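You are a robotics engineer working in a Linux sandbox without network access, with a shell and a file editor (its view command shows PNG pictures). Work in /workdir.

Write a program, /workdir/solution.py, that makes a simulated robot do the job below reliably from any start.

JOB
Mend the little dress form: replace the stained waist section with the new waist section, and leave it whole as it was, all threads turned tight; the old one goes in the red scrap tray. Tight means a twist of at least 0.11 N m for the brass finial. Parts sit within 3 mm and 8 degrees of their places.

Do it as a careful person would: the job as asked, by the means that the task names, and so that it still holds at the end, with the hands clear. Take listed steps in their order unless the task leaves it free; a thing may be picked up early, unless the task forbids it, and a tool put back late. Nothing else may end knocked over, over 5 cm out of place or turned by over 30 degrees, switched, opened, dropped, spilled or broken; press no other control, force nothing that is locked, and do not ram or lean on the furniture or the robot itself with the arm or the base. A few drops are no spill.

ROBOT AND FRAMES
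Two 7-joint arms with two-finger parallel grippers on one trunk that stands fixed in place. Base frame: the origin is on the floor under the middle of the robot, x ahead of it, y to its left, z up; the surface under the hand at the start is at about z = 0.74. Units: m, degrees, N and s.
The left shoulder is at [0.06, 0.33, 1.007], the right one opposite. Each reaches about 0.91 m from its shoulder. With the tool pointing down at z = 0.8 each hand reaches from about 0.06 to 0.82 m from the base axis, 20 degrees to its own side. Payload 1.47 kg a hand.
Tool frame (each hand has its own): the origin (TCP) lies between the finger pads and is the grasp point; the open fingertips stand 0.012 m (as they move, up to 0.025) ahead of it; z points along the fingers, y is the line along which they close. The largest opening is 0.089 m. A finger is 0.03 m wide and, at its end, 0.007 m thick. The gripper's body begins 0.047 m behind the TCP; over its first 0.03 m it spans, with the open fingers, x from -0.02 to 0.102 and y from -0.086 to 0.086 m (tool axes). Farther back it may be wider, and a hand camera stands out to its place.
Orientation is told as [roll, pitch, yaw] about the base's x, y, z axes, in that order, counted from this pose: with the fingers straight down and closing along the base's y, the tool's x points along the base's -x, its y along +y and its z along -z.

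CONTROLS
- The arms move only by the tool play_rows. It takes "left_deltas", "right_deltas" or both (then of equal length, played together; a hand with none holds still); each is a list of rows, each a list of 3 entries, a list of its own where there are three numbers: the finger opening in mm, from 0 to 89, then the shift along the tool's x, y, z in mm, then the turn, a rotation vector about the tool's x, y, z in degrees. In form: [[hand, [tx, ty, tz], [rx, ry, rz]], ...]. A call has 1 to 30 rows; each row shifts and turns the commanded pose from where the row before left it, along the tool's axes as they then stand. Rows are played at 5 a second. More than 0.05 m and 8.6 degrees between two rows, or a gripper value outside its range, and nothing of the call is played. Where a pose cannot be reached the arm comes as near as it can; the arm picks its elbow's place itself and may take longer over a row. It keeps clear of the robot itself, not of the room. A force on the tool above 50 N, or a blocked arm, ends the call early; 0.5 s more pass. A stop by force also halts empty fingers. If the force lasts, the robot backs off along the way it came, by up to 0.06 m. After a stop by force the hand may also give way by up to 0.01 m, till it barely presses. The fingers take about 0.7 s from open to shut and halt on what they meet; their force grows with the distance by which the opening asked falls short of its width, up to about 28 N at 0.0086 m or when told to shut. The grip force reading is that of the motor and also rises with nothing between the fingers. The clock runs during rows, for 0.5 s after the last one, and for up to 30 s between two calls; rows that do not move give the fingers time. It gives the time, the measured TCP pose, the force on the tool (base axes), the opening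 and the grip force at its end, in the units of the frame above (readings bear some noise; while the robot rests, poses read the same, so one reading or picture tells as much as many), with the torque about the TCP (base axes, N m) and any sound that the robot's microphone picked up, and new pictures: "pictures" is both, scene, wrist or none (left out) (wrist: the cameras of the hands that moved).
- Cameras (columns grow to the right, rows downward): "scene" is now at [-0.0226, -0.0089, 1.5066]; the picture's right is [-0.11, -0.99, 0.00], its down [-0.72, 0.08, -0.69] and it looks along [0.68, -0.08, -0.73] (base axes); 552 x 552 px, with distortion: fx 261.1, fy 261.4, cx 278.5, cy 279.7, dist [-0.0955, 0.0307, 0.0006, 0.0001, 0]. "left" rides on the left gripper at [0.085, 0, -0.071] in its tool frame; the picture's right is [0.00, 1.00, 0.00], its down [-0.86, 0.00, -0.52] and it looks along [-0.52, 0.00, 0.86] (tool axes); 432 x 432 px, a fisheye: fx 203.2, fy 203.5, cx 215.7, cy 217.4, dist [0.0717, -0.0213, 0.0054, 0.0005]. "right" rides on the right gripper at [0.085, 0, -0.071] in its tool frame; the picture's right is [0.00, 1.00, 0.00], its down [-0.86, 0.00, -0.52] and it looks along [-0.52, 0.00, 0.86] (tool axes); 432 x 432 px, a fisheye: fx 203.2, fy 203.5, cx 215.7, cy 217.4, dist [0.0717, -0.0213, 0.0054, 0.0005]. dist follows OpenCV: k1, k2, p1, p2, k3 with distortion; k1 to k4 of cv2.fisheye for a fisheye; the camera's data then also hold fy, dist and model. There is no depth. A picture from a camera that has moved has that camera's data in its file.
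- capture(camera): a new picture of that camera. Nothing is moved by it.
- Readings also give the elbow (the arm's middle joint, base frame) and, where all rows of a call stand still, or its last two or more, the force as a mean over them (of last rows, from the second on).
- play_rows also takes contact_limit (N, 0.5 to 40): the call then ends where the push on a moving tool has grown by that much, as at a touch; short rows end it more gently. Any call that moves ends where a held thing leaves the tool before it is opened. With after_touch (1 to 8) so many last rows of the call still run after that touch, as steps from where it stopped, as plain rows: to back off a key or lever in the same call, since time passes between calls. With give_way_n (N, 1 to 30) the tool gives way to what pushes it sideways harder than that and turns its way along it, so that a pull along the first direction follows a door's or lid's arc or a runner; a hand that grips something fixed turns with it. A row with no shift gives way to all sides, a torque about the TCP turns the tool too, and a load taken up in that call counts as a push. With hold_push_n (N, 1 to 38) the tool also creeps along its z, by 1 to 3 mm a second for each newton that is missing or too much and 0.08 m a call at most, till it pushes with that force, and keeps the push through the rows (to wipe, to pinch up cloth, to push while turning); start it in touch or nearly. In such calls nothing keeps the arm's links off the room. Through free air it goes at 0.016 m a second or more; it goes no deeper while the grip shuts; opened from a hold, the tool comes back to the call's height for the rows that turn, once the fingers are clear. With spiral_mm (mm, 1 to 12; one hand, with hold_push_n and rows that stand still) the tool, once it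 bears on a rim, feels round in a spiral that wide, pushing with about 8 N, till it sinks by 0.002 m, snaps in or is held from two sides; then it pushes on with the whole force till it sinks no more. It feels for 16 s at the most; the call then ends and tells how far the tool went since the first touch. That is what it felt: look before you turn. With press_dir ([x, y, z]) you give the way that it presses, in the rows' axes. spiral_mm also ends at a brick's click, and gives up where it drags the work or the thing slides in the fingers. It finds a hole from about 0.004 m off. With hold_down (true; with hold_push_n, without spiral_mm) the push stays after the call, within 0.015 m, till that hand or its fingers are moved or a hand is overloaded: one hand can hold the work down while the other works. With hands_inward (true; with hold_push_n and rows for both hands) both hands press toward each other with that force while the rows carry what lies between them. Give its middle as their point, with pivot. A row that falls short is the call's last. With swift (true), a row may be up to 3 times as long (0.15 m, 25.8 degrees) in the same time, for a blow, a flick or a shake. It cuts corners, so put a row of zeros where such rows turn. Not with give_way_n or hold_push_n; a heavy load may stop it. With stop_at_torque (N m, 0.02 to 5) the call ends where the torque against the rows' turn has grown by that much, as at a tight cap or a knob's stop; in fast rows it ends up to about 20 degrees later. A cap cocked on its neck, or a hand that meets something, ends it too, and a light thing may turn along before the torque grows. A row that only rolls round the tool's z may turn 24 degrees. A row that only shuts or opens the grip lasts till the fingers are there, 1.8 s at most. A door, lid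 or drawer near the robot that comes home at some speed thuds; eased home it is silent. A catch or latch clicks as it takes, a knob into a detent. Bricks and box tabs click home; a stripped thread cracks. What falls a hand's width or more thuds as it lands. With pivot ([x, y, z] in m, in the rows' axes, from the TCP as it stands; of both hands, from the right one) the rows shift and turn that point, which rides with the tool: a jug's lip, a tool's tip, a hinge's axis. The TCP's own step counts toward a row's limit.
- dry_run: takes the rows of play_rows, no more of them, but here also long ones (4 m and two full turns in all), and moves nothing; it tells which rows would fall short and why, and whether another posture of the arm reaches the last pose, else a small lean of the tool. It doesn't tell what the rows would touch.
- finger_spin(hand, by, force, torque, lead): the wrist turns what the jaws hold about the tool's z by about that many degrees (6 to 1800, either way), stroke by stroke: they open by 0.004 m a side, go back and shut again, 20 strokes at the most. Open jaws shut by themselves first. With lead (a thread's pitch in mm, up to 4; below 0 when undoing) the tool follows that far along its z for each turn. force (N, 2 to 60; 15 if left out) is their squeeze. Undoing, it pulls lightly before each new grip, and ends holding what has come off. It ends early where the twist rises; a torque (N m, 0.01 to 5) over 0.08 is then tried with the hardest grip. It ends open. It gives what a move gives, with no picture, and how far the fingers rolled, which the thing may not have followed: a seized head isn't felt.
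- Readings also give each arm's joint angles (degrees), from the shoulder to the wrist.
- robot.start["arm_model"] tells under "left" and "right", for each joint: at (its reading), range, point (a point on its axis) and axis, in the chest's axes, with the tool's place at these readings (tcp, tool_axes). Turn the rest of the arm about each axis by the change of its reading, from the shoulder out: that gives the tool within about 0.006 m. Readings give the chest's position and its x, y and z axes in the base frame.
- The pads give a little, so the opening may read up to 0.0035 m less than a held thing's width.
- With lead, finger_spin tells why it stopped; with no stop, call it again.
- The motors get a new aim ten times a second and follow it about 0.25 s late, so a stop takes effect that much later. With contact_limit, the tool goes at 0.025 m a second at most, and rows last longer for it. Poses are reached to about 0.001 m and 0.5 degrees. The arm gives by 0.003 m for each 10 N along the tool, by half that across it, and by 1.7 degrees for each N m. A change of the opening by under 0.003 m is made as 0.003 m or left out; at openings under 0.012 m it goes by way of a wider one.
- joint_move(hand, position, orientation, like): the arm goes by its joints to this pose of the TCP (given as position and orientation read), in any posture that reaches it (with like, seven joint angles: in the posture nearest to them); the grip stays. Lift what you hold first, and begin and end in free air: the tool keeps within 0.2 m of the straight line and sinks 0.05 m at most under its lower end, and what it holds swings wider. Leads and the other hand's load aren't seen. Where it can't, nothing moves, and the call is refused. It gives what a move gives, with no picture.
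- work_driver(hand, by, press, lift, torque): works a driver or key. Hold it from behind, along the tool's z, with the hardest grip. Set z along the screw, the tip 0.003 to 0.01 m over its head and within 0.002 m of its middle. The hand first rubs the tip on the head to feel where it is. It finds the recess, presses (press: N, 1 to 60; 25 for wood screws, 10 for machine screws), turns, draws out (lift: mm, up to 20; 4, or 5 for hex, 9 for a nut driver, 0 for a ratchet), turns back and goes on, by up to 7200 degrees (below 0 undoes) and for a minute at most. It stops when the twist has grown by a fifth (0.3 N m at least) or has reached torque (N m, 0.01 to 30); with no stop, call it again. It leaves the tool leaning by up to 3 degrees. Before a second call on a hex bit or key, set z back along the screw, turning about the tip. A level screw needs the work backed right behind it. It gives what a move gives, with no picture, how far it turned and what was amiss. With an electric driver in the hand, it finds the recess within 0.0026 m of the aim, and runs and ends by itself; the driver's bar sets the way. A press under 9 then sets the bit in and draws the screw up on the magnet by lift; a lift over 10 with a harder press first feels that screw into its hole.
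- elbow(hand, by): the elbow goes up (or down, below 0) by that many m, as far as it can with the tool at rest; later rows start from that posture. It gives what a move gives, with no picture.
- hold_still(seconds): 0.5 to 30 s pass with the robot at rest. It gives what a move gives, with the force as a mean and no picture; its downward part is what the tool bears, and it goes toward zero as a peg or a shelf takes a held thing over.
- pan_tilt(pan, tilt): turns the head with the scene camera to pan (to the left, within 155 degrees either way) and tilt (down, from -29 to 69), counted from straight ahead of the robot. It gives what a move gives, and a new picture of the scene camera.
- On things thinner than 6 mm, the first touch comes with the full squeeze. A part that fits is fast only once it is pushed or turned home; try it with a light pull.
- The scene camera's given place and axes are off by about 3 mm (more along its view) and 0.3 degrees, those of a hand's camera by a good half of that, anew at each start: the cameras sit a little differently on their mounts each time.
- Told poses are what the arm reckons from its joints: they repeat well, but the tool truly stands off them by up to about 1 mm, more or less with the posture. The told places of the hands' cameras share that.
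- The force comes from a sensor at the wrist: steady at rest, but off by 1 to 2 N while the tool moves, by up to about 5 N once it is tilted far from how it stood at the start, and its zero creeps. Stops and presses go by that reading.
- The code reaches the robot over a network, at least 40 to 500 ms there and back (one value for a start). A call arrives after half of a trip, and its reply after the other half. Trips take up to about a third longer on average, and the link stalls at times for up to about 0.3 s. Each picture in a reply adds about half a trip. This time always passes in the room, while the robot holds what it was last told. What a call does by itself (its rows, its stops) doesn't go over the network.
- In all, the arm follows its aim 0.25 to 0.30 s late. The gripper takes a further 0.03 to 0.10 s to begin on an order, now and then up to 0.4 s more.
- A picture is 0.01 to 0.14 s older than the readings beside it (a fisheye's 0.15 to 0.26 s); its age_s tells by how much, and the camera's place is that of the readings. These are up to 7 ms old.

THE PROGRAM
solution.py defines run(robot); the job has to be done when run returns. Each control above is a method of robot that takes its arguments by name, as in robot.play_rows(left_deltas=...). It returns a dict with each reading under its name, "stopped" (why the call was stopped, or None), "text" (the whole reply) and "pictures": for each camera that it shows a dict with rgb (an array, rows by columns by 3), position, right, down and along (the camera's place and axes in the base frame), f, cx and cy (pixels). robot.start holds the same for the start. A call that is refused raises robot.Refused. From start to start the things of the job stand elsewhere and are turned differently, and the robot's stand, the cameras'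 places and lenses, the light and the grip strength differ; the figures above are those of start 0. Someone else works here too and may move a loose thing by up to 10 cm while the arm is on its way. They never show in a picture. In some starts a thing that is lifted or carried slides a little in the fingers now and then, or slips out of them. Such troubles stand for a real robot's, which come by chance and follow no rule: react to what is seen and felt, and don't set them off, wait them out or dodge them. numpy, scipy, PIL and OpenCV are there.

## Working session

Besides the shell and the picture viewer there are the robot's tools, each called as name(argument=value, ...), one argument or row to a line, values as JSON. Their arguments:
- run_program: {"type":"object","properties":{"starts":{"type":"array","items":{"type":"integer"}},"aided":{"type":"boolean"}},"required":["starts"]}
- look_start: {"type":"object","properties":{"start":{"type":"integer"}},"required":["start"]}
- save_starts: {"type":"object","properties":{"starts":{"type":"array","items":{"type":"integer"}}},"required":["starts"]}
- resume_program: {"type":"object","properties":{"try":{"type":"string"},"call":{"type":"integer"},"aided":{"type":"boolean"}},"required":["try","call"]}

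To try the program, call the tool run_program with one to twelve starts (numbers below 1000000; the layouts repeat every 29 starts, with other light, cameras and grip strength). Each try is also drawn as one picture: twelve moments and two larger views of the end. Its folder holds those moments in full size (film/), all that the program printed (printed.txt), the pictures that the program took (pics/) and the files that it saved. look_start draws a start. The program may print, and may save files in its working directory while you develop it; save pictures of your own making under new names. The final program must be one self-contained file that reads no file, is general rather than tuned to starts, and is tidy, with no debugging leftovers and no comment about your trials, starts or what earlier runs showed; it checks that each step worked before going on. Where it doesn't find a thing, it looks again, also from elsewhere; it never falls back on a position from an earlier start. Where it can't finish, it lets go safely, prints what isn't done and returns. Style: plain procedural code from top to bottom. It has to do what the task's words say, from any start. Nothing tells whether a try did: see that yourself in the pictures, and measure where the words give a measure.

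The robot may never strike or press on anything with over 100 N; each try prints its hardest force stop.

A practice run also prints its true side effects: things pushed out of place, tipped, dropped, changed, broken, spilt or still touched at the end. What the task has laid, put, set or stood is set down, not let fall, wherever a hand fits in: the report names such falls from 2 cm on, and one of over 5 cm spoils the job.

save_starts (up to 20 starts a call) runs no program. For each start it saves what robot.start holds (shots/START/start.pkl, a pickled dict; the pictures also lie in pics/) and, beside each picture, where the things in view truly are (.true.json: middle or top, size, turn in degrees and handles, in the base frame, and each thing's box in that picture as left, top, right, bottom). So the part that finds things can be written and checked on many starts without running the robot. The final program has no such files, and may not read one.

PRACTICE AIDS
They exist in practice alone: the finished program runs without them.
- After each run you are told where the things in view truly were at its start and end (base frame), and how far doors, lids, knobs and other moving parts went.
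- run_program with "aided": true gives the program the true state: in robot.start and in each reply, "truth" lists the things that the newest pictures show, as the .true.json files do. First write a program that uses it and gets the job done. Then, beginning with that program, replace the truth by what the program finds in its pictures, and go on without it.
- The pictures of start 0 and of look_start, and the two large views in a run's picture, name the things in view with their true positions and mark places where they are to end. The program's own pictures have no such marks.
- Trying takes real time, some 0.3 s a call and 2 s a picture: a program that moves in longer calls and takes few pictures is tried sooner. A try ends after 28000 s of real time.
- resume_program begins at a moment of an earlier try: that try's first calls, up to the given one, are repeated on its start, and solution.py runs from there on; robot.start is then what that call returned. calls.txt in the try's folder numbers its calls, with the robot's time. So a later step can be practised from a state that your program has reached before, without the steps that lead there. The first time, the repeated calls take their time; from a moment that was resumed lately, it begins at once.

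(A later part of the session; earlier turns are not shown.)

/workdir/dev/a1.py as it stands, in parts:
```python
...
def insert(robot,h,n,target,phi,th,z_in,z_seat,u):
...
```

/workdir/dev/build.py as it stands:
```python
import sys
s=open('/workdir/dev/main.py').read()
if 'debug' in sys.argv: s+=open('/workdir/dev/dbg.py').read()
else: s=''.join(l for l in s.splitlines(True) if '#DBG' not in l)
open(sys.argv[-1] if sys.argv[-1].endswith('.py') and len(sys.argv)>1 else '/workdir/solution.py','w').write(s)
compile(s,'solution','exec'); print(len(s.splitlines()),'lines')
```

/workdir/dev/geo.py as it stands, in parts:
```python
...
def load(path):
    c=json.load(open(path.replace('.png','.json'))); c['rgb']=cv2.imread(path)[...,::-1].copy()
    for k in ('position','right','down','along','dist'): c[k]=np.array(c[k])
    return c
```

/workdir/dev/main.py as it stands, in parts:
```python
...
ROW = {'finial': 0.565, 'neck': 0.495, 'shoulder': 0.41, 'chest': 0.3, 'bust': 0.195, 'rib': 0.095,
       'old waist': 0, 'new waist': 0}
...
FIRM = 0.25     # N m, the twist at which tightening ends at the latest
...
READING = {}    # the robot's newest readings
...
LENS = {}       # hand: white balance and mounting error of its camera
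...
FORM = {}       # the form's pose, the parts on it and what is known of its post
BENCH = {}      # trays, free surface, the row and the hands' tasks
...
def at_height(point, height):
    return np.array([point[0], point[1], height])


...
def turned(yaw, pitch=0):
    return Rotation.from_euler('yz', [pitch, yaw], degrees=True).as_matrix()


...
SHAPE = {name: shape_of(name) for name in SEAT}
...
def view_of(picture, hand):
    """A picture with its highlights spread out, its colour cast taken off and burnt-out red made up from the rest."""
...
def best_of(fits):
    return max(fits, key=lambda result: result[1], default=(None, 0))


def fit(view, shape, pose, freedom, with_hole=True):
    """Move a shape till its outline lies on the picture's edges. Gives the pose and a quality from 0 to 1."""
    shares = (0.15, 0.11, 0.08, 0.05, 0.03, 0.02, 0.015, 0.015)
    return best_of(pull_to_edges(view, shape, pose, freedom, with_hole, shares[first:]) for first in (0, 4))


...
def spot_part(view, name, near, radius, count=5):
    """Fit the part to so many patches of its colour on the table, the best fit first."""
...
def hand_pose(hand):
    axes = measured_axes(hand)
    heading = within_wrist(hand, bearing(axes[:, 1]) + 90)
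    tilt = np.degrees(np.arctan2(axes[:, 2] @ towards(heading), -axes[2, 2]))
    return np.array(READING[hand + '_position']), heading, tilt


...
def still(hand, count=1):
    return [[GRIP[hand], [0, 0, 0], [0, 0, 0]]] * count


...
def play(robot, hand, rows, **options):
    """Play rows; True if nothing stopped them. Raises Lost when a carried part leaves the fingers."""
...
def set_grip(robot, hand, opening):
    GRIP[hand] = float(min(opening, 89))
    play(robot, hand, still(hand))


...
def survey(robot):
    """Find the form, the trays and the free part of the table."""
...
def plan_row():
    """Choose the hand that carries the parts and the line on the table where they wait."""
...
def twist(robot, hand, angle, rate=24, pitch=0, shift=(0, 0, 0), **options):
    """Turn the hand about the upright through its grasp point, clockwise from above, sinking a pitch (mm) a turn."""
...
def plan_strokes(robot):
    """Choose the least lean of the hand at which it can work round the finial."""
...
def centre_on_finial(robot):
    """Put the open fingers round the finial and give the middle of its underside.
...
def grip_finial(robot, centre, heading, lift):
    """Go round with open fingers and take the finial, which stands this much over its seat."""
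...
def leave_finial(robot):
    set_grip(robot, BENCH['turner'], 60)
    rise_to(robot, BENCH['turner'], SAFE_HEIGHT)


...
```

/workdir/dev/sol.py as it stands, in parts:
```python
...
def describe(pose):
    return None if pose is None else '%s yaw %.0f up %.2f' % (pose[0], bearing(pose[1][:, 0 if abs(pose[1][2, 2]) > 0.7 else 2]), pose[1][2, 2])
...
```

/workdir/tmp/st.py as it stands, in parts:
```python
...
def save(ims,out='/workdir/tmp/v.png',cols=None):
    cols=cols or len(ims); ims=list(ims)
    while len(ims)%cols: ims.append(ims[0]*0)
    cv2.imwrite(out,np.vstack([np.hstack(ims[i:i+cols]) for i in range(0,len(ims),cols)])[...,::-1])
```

View /workdir/tmp/ends.png

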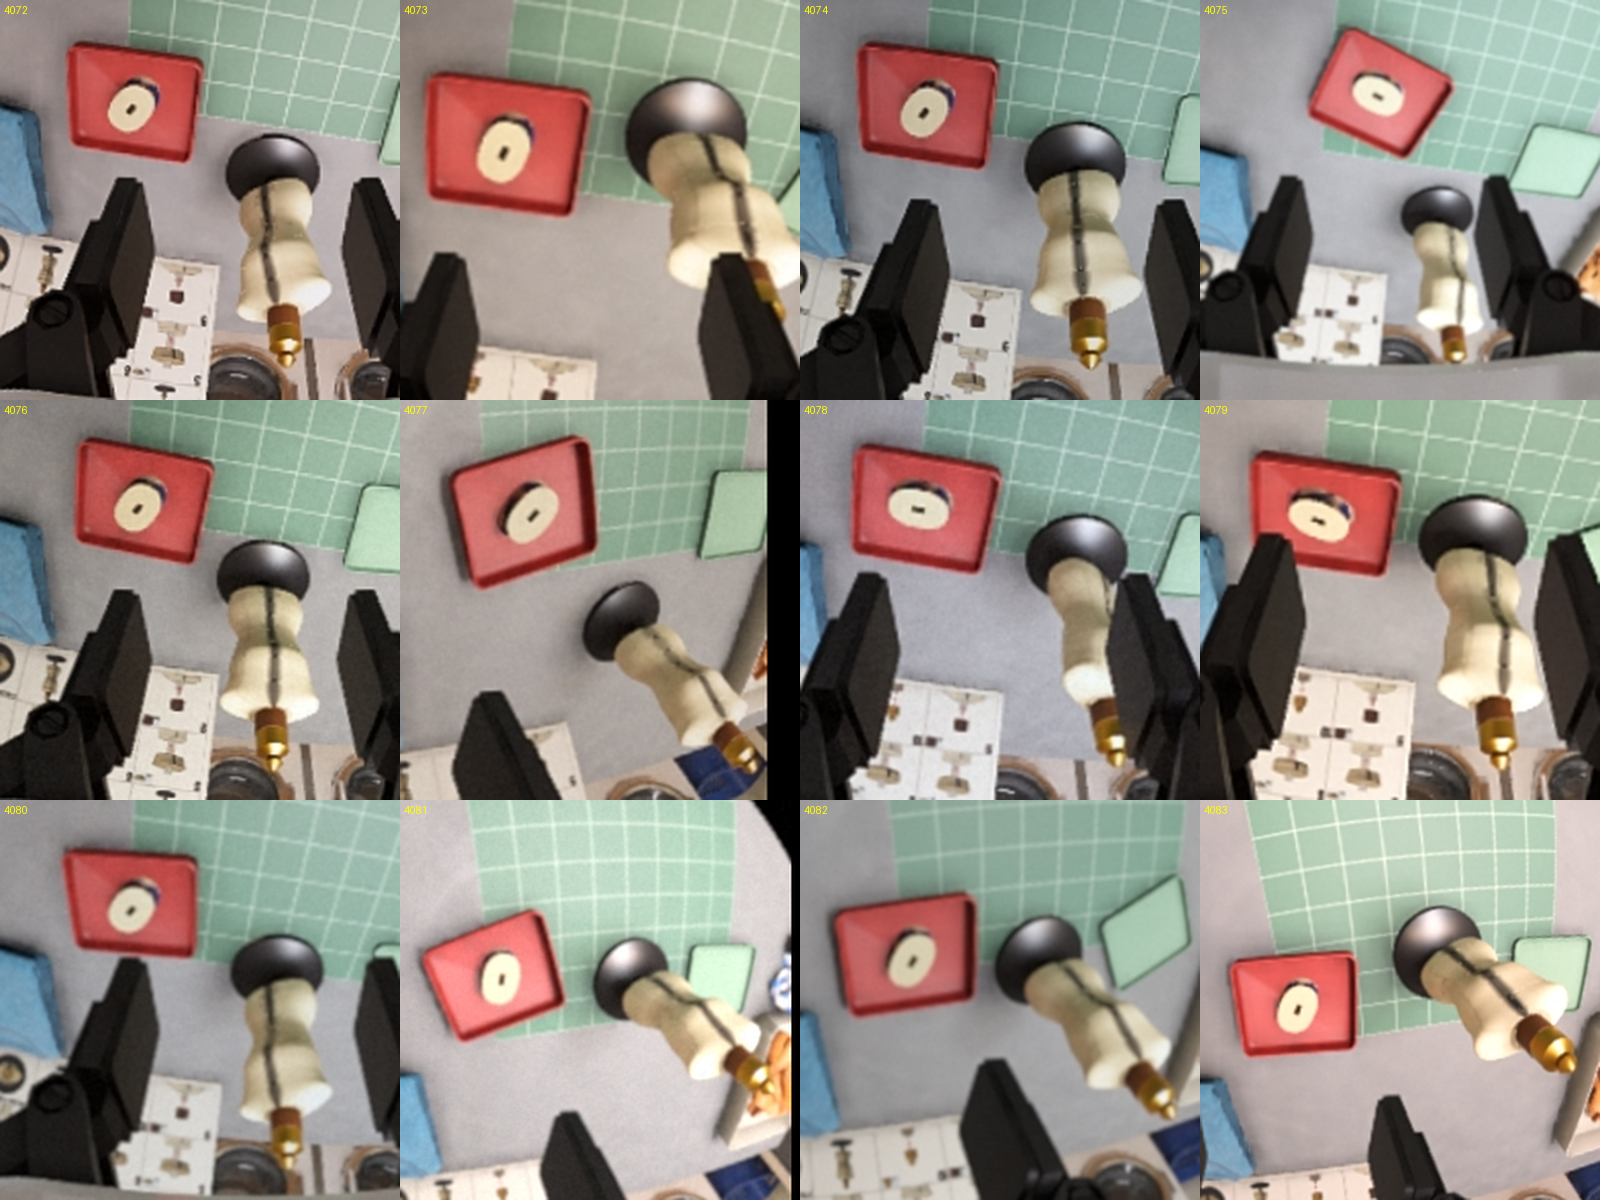

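```bash
cd /workdir && cat tmp/probe2.py; for s in 4075 4079; do tail -2 runs/093_start$s/calls.txt; done; python3 - <<'E'
import glob,json
for d in sorted(glob.glob('runs/093_start*')):
    o=[]
    for f in sorted(glob.glob(d+'/pics/*.json'))[3:]:
        v=json.load(open(f))
        if abs(v['position'][2]-1.16)<0.008 and abs(v['along'][2]+0.856)<0.012: o.append(int(f.split('/')[-1][:3]))
    print(d,o)
E
```

```text
def _truth(robot, hand):
    play(robot, hand, still(hand, 1), pictures='wrist')
    tr = READING['truth']
    return {t['name']: t for t in (tr['things'] if isinstance(tr, dict) else tr)}
def _show(robot, hand, *a):
    T = _truth(robot, hand); f = T.get('dress form foot') or T.get('shoulder section')
    print(*a, 'head %.0f' % hand_pose(hand)[1], 'F', READING[hand + '_ft_force'], 'z %.4f' % hand_pose(hand)[0][2], f['centre'][:2], f['yaw'], T['brass finial']['yaw'])
    return T
def run(robot):
    READING.update(robot.start); GRIP.update(left=13.0, right=13.0)
    hand = min(SIDE, key=lambda h: READING[h + '_position'][2])
    lean = 20 if hand_pose(hand)[2] > 10 else 0
    T = _show(robot, hand, 'start')
    centre = at_height(hand_pose(hand)[0] + 0.0115 * np.sin(np.radians(lean)) * towards(hand_pose(hand)[1]), 0.969)
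    c0 = np.array(T['brass finial']['centre']); print(centre - c0); centre = c0
    FORM.update(pose=(at_height(centre, BODY_BASE), turned(-90)))
    BENCH.update(turner=hand, lean=lean, middle=bearing(centre - [0.06, 0.33 * SIDE[hand], 0]))
    heading, twists = BENCH['middle'] + 40, []
    set_grip(robot, hand, 42)
    twist(robot, hand, hand_pose(hand)[1] - heading)
    play(robot, hand, still(hand, 2))
    idle_force, idle_twist = np.array(READING[hand + '_ft_force']), READING[hand + '_moment'][2]
    grip_finial(robot, centre, heading, 0)
    for angle in [0] + [6] * 13:
        strain = at_height(READING[hand + '_ft_force'] - idle_force, 0)
        twist(robot, hand, angle, rate=3, shift=0.0003 * strain, hold_push_n=PUSH)
        twists.append(READING[hand + '_moment'][2] - idle_twist)
        _show(robot, hand, '%.2f' % twists[-1])
        if twists[-1] > FIRM or sum(value > TIGHT for value in twists) == 3:
            break
    for angle in [-3] * 9:
        twist(robot, hand, angle, rate=3, hold_push_n=PUSH)
        _show(robot, hand, 'undo %.2f' % (READING[hand + '_moment'][2] - idle_twist))
    leave_finial(robot)
PUSH = 10
608 1141.8 s play_rows
609 1143.0 s play_rows
510 996.2 s play_rows
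511 998.5 s play_rows
runs/093_start4072 [327, 570]
runs/093_start4073 [425, 548]
runs/093_start4074 [563]
runs/093_start4075 [662]
runs/093_start4076 [533]
runs/093_start4077 [595, 600]
runs/093_start4078 [554]
runs/093_start4079 [563]
runs/093_start4080 [554]
runs/093_start4081 [431, 563]
runs/093_start4082 [362, 563]
runs/093_start4083 [326, 562]
```

```bash
cd /workdir && cat > tmp/p75.py <<'E'

def _show(robot, hand, *a):
    play(robot, hand, still(hand, 1), pictures='wrist')
    tr = READING['truth'] if 'truth' in READING else None
    T = _TRUTH; f = T.get('shoulder section')
    print(*a, 'hand %.0f' % hand_pose(hand)[1], 'shoulder', f['yaw'], 'finial', T['brass finial']['yaw'], T['brass finial']['centre'])
def go(robot):
    FORM['parts']=['new waist','rib','bust','chest','shoulder','neck','finial']
    FORM['pose']=(np.array([0.719,0.173,0.795]), turned(-107))
    plan_row(); plan_strokes(robot)
    hand=BENCH['turner']
    centre=centre_on_finial(robot)
    heading, twists = BENCH['middle'] + 40, []
    set_grip(robot, hand, 42)
    twist(robot, hand, hand_pose(hand)[1] - heading)
    play(robot, hand, still(hand, 2))
    idle_force, idle_twist = np.array(READING[hand + '_ft_force']), READING[hand + '_moment'][2]
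    _show(robot, hand, 'before')
    grip_finial(robot, centre, heading, 0)
    for angle in [0] + [3] * 8:
        strain = at_height(READING[hand + '_ft_force'] - idle_force, 0)
        twist(robot, hand, angle, rate=3, shift=0.0003 * strain, hold_push_n=8)
        twists.append(READING[hand + '_moment'][2] - idle_twist)
        _show(robot, hand, 'twist %.2f' % twists[-1])
        if twists[-1] > FIRM: break
    leave_finial(robot)
E
python3 dev/res2.py tmp/p75.py 093_start4075
python3 - <<'E'
import glob,json
from PIL import Image, ImageDraw
rows={4072:327,4073:425,4081:431,4082:362,4083:326}
M=Image.new('RGB',(5*320,5*320))
for r,(s,n) in enumerate(rows.items()):
    fs=sorted(glob.glob(f'/workdir/runs/093_start{s}/pics/*.png'))
    i=[k for k,f in enumerate(fs) if int(f.split('/')[-1][:3])==n][0]
    for c,f in enumerate(fs[i-3:i+2]):
        im=Image.open(f).convert('RGB').resize((320,320)); ImageDraw.Draw(im).text((3,3),f"{s} {f.split('/')[-1]}",fill='yellow'); M.paste(im,(320*c,320*r))
M.save('/workdir/tmp/m.png')
E
```

```text
(no output)
```

resume_program(
  try="093_start4075",
  call=609,
  aided=true,
)

```text
start 4075: the program ran to its end; ended at 1195 s after 38 calls; force stops 0; side effects: none; picture: runs/094_start4075/film.png
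truly, at the start (base frame, m): dress form foot middle [0.72, 0.172, 0.86], turned -112.0 degrees; seat section middle [0.722, 0.171, 0.806], turned -112.0 degrees; hip section middle [0.722, 0.172, 0.828], turned -112.0 degrees; new waist section middle [0.588, 0.337, 0.755], turned -90.0 degrees; rib section middle [0.717, 0.173, 0.872], turned -112.0 degrees; bust section middle [0.716, 0.174, 0.894], turned -112.0 degrees; chest section middle [0.717, 0.174, 0.916], turned -112.0 degrees; shoulder section middle [0.72, 0.172, 0.938], turned -112.0 degrees; neck block middle [0.72, 0.172, 0.959], turned -112.0 degrees; brass finial middle [0.72, 0.172, 0.986], turned -112.0 degrees; stained waist section middle [0.72, 0.172, 0.85], turned -112.0 degrees; red scrap tray top [0.525, 0.049, 0.744], turned -108.0 degrees
truly, at the end (base frame, m): dress form foot middle [0.719, 0.173, 0.86], turned -108.0 degrees; seat section middle [0.721, 0.172, 0.806], turned -109.0 degrees; hip section middle [0.721, 0.173, 0.828], turned -109.0 degrees; new waist section middle [0.719, 0.173, 0.85], turned -108.0 degrees; rib section middle [0.716, 0.174, 0.872], turned -108.0 degrees; bust section middle [0.714, 0.174, 0.894], turned -108.0 degrees; chest section middle [0.715, 0.174, 0.916], turned -108.0 degrees; shoulder section middle [0.719, 0.173, 0.938], turned -108.0 degrees; neck block middle [0.719, 0.173, 0.959], turned -110.0 degrees; brass finial middle [0.719, 0.173, 0.986], turned -64.0 degrees; stained waist section middle [0.52, 0.047, 0.755], turned -109.0 degrees; red scrap tray top [0.525, 0.05, 0.744], turned -108.0 degrees; green spares tray middle [0.588, 0.337, 0.746], turned -90.0 degrees; red scrap tray middle [0.525, 0.05, 0.752], turned -108.0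 degrees; leaflet middle [0.983, -0.091, 0.873], turned -90.0 degrees
before hand 27 shoulder -107.0 finial -63.0 [0.719, 0.173, 0.986]
twist -0.02 hand 26 shoulder -107.0 finial -63.0 [0.719, 0.173, 0.986]
twist 0.10 hand 24 shoulder -107.0 finial -63.0 [0.719, 0.173, 0.986]
twist 0.09 hand 21 shoulder -107.0 finial -63.0 [0.719, 0.173, 0.986]
twist 0.06 hand 18 shoulder -107.0 finial -63.0 [0.719, 0.173, 0.986]
twist -0.02 hand 14 shoulder -107.0 finial -63.0 [0.719, 0.173, 0.986]
twist 0.13 hand 12 shoulder -107.0 finial -63.0 [0.719, 0.173, 0.986]
twist 0.27 hand 9 shoulder -108.0 finial -64.0 [0.719, 0.173, 0.986]
```

```bash
cd /workdir && cp tmp/final_093.py solution.py && md5sum solution.py
```

```text
a548621e1be8e04bfecdbc607f81b33f  solution.py
```

View /workdir/tmp/m.png

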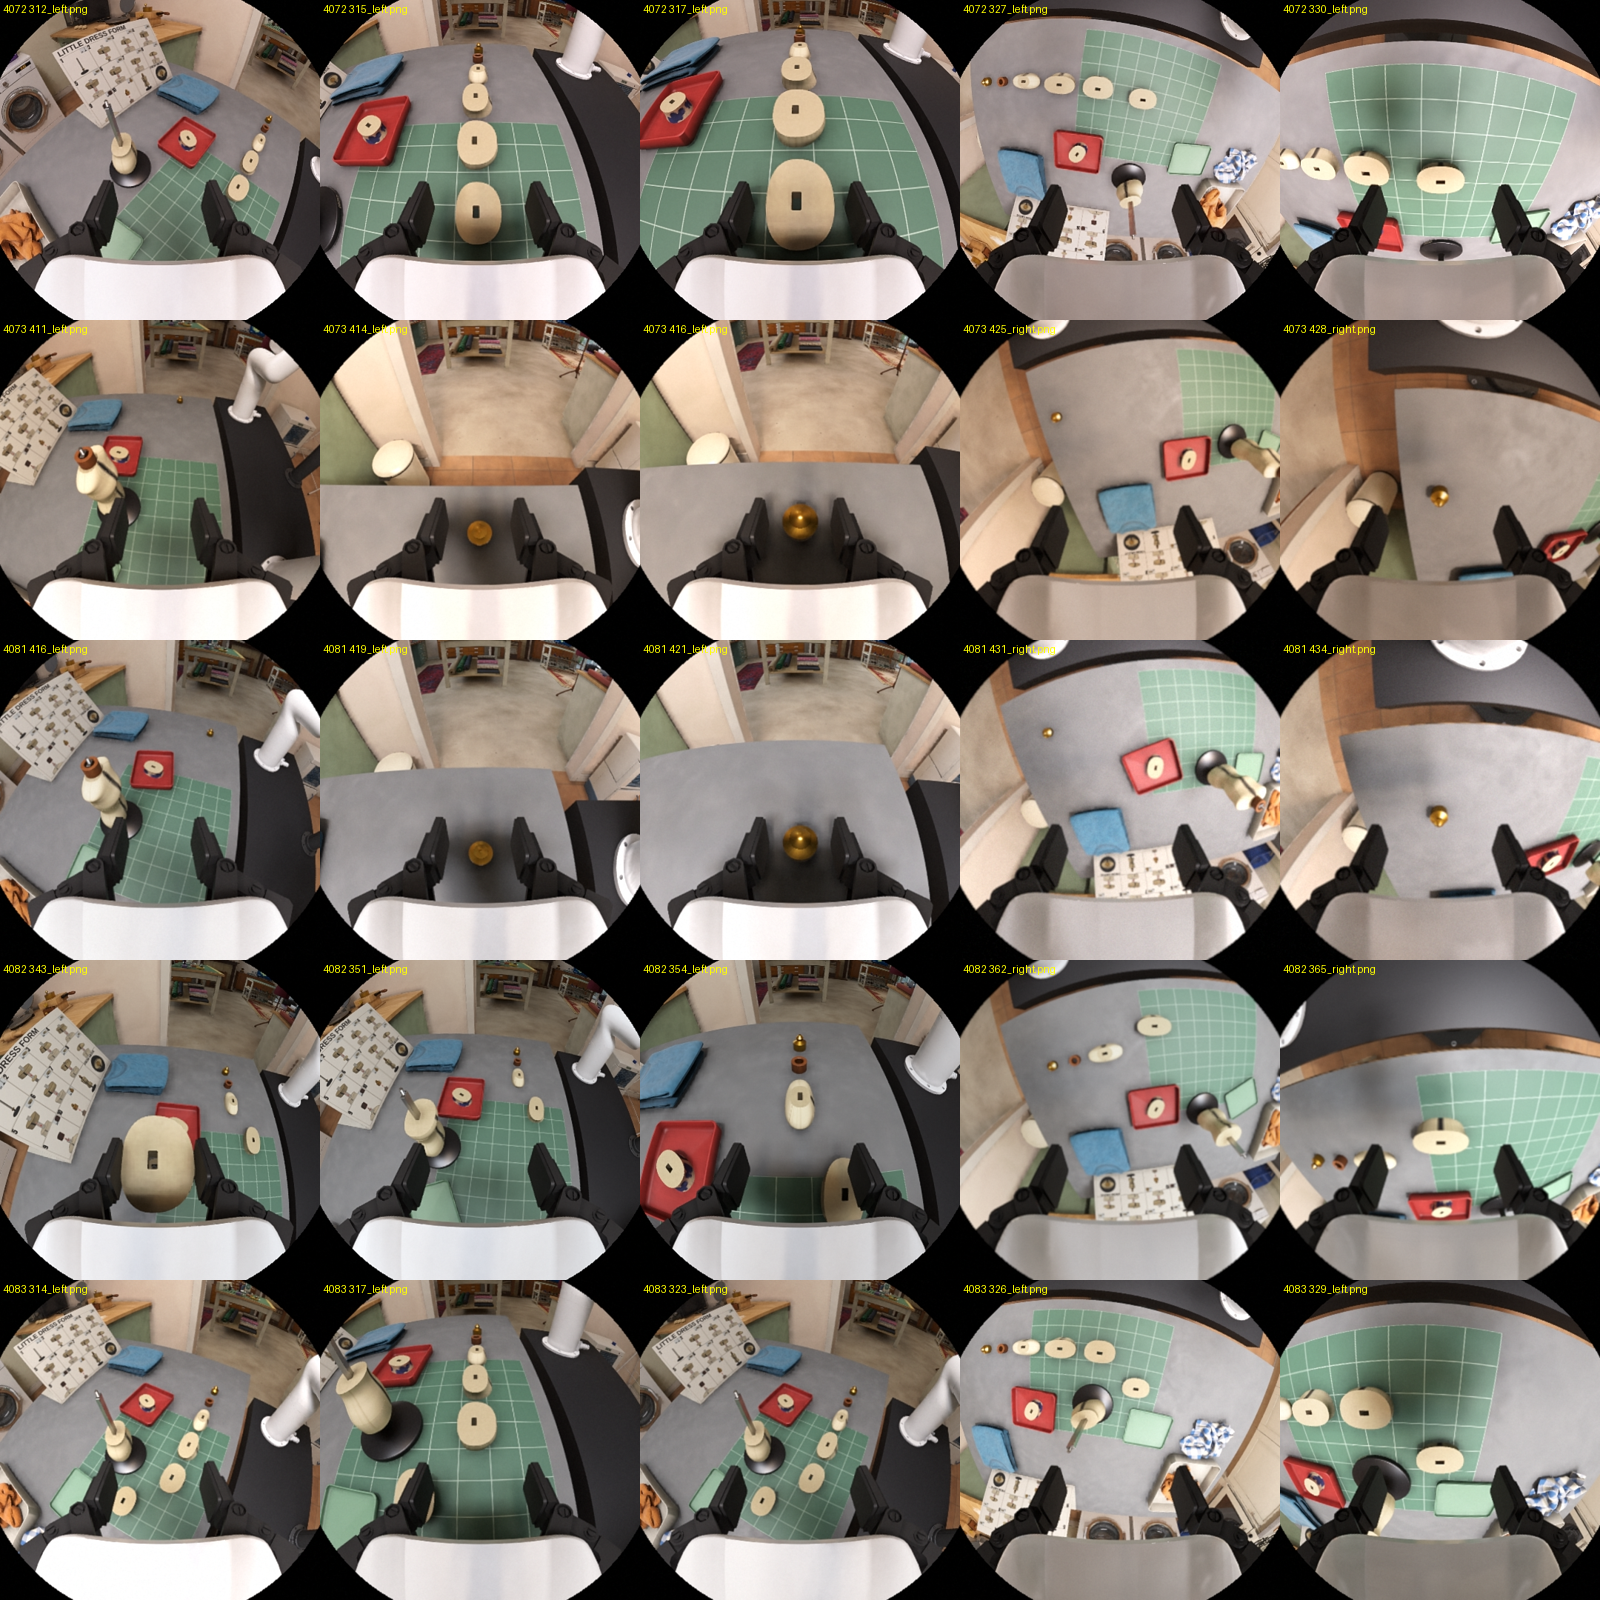

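```bash
cd /workdir && ls runs/093_start4073; cat runs/093_start4073/pics/416_left.json; echo; cat > tmp/o6.py <<'E'
import sys,json,types,numpy as np
from PIL import Image
sys.dont_write_bytecode=True
sys.path.insert(0,'/workdir/dev'); import sol as S
S.say=lambda *a,**k: None
for s,name,ns in ((4072,'rib',('315_left','317_left','330_left')),(4073,'finial',('414_left','416_left','428_right')),(4081,'finial',('419_left','421_left','434_right'))):
    d=f'/workdir/runs/093_start{s}/pics/'
    def pic(n): return dict(json.load(open(d+n+'.json')),rgb=np.array(Image.open(d+n+'.png').convert('RGB')))
    S.LENS.clear(); S.survey(types.SimpleNamespace(start={'pictures':{h:pic('000_'+h) for h in('left','right')}}))
    S.FORM['pose']=(S.FORM['pose'][0],S.turned(-70)); S.plan_row(); S.FORM['parts']=['new waist']
    slot=np.array([S.BENCH['row x'],0.035+(0.145-S.ROW[name]),.74])
    for n in ns:
        v=S.view_of(pic(n),n.split('_')[1]); b=S.best_of(S.spot_part(v,name,slot,0.05)); c=S.fit(v,S.SHAPE[name],(slot,S.turned(-90)),S.LEVEL)
        print(s,n,S.describe(b[0]),round(b[1],2),'|',S.describe(c[0]),round(c[1],2))
E
python3 tmp/o6.py; sed -n 285,310p runs/093_start4072/calls.txt | tr '\n' ';'
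```

```text
calls.txt
film
film.png
pics
printed.txt
solution.py
{"position": [0.3491, -0.3323, 0.8747], "right": [-1.0, 0.0024, -0.0012], "down": [0.0027, 0.8763, -0.4818], "along": [-0.0001, -0.4818, -0.8763], "f": 203.2, "cx": 215.7, "cy": 217.4, "fy": 203.5, "dist": [0.0717, -0.0213, 0.0054, 0.0005], "model": "fisheye", "age_s": 0.24}
4072 315_left [0.3723 0.0848 0.7392] yaw -90 up 1.00 0.93 | [0.3723 0.0848 0.7392] yaw -90 up 1.00 0.93
4072 317_left [0.3724 0.0847 0.7392] yaw -90 up 1.00 0.93 | [0.3724 0.0847 0.7392] yaw -90 up 1.00 0.93
4072 330_left [0.3823 0.1048 0.7369] yaw -86 up 1.00 0.85 | [0.3772 0.0906 0.7403] yaw -106 up 1.00 0.29
4073 414_left [ 0.3491 -0.3609  0.744 ] yaw -89 up 1.00 0.83 | [ 0.3484 -0.3828  0.74  ] yaw -91 up 1.00 0.06
4073 416_left [ 0.349  -0.3611  0.7429] yaw -88 up 1.00 0.68 | [ 0.3452 -0.3827  0.7401] yaw -92 up 1.00 0.1
4073 428_right [ 0.3457 -0.3648  0.7384] yaw -90 up 1.00 0.78 | [ 0.3456 -0.384   0.7399] yaw -93 up 1.00 0.1
4081 419_left [ 0.3207 -0.3853  0.7431] yaw -90 up 1.00 0.84 | [ 0.3207 -0.3853  0.7431] yaw -90 up 1.00 0.84
4081 421_left [ 0.3205 -0.3851  0.7424] yaw -89 up 1.00 0.72 | [ 0.3205 -0.3852  0.7422] yaw -88 up 1.00 0.72
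4081 434_right [ 0.3281 -0.3873  0.7369] yaw -72 up 1.00 0.73 | [ 0.3282 -0.3873  0.7367] yaw -89 up 1.00 0.74
285 438.2 s play_rows;286 442.1 s dry_run;287 444.2 s play_rows;288 445.0 s play_rows;289 445.7 s dry_run;290 451.5 s play_rows;291 452.3 s play_rows;292 453.0 s dry_run;293 456.9 s play_rows;294 457.7 s play_rows;295 460.8 s play_rows;296 461.6 s play_rows;297 462.8 s play_rows;298 464.0 s play_rows;299 464.1 s dry_run;300 466.1 s play_rows;301 466.9 s play_rows;302 468.7 s play_rows;303 469.5 s play_rows;304 470.5 s play_rows;305 472.4 s play_rows;306 481.4 s play_rows;307 484.7 s play_rows;308 485.9 s play_rows;309 488.3 s play_rows;310 488.4 s dry_run;
```

```bash
cd /workdir && rm -rf __pycache__ && cmp solution.py runs/093_start4072/solution.py && echo same && grep -c -E 'DBG|say\(|record\(|truth|open\(|pickle' solution.py; awk 'length>120' solution.py; tail -28 solution.py
```

```text
same
0


def run(robot):
    for knowledge in (READING, GRIP, LENS, HELD, PLACE, FORM, BENCH):
        knowledge.clear()
    READING.update(robot.start)
    GRIP.update(left=89.0, right=89.0)
    try:
        survey(robot)
        hand = BENCH['turner']
        watch_form(robot, hand, lambda: (at_height(FORM['pose'][0] - [0.07, 0, 0], SAFE_HEIGHT), -130 * SIDE[hand], 0),
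                   afresh=True)
        plan_row()
        if not inspect(robot, 'new waist', (at_height(BENCH['spares'], TRAY_FLOOR), turned(-90))):
            search(robot, 'new waist', BENCH['spares'])
        plan_strokes(robot)
        unscrew_finial(robot)
        for name in UPPER_PARTS:
            bring(robot, name, 'row')
        bring(robot, 'old waist', 'tray')
        for name in ['new waist', *UPPER_PARTS[::-1]]:
            bring(robot, name, 'post')
        borne = screw_on_finial(robot)
        check_tray(robot)
        print(f'The dress form is mended; its finial bore a twist of {borne:.2f} N m.')
    except (Unfinished, robot.Refused) as reason:
        print(f'Not finished: {reason}. On the post: {", ".join(FORM.get("parts", [])) or "nothing"}.')
    finish(robot)
```

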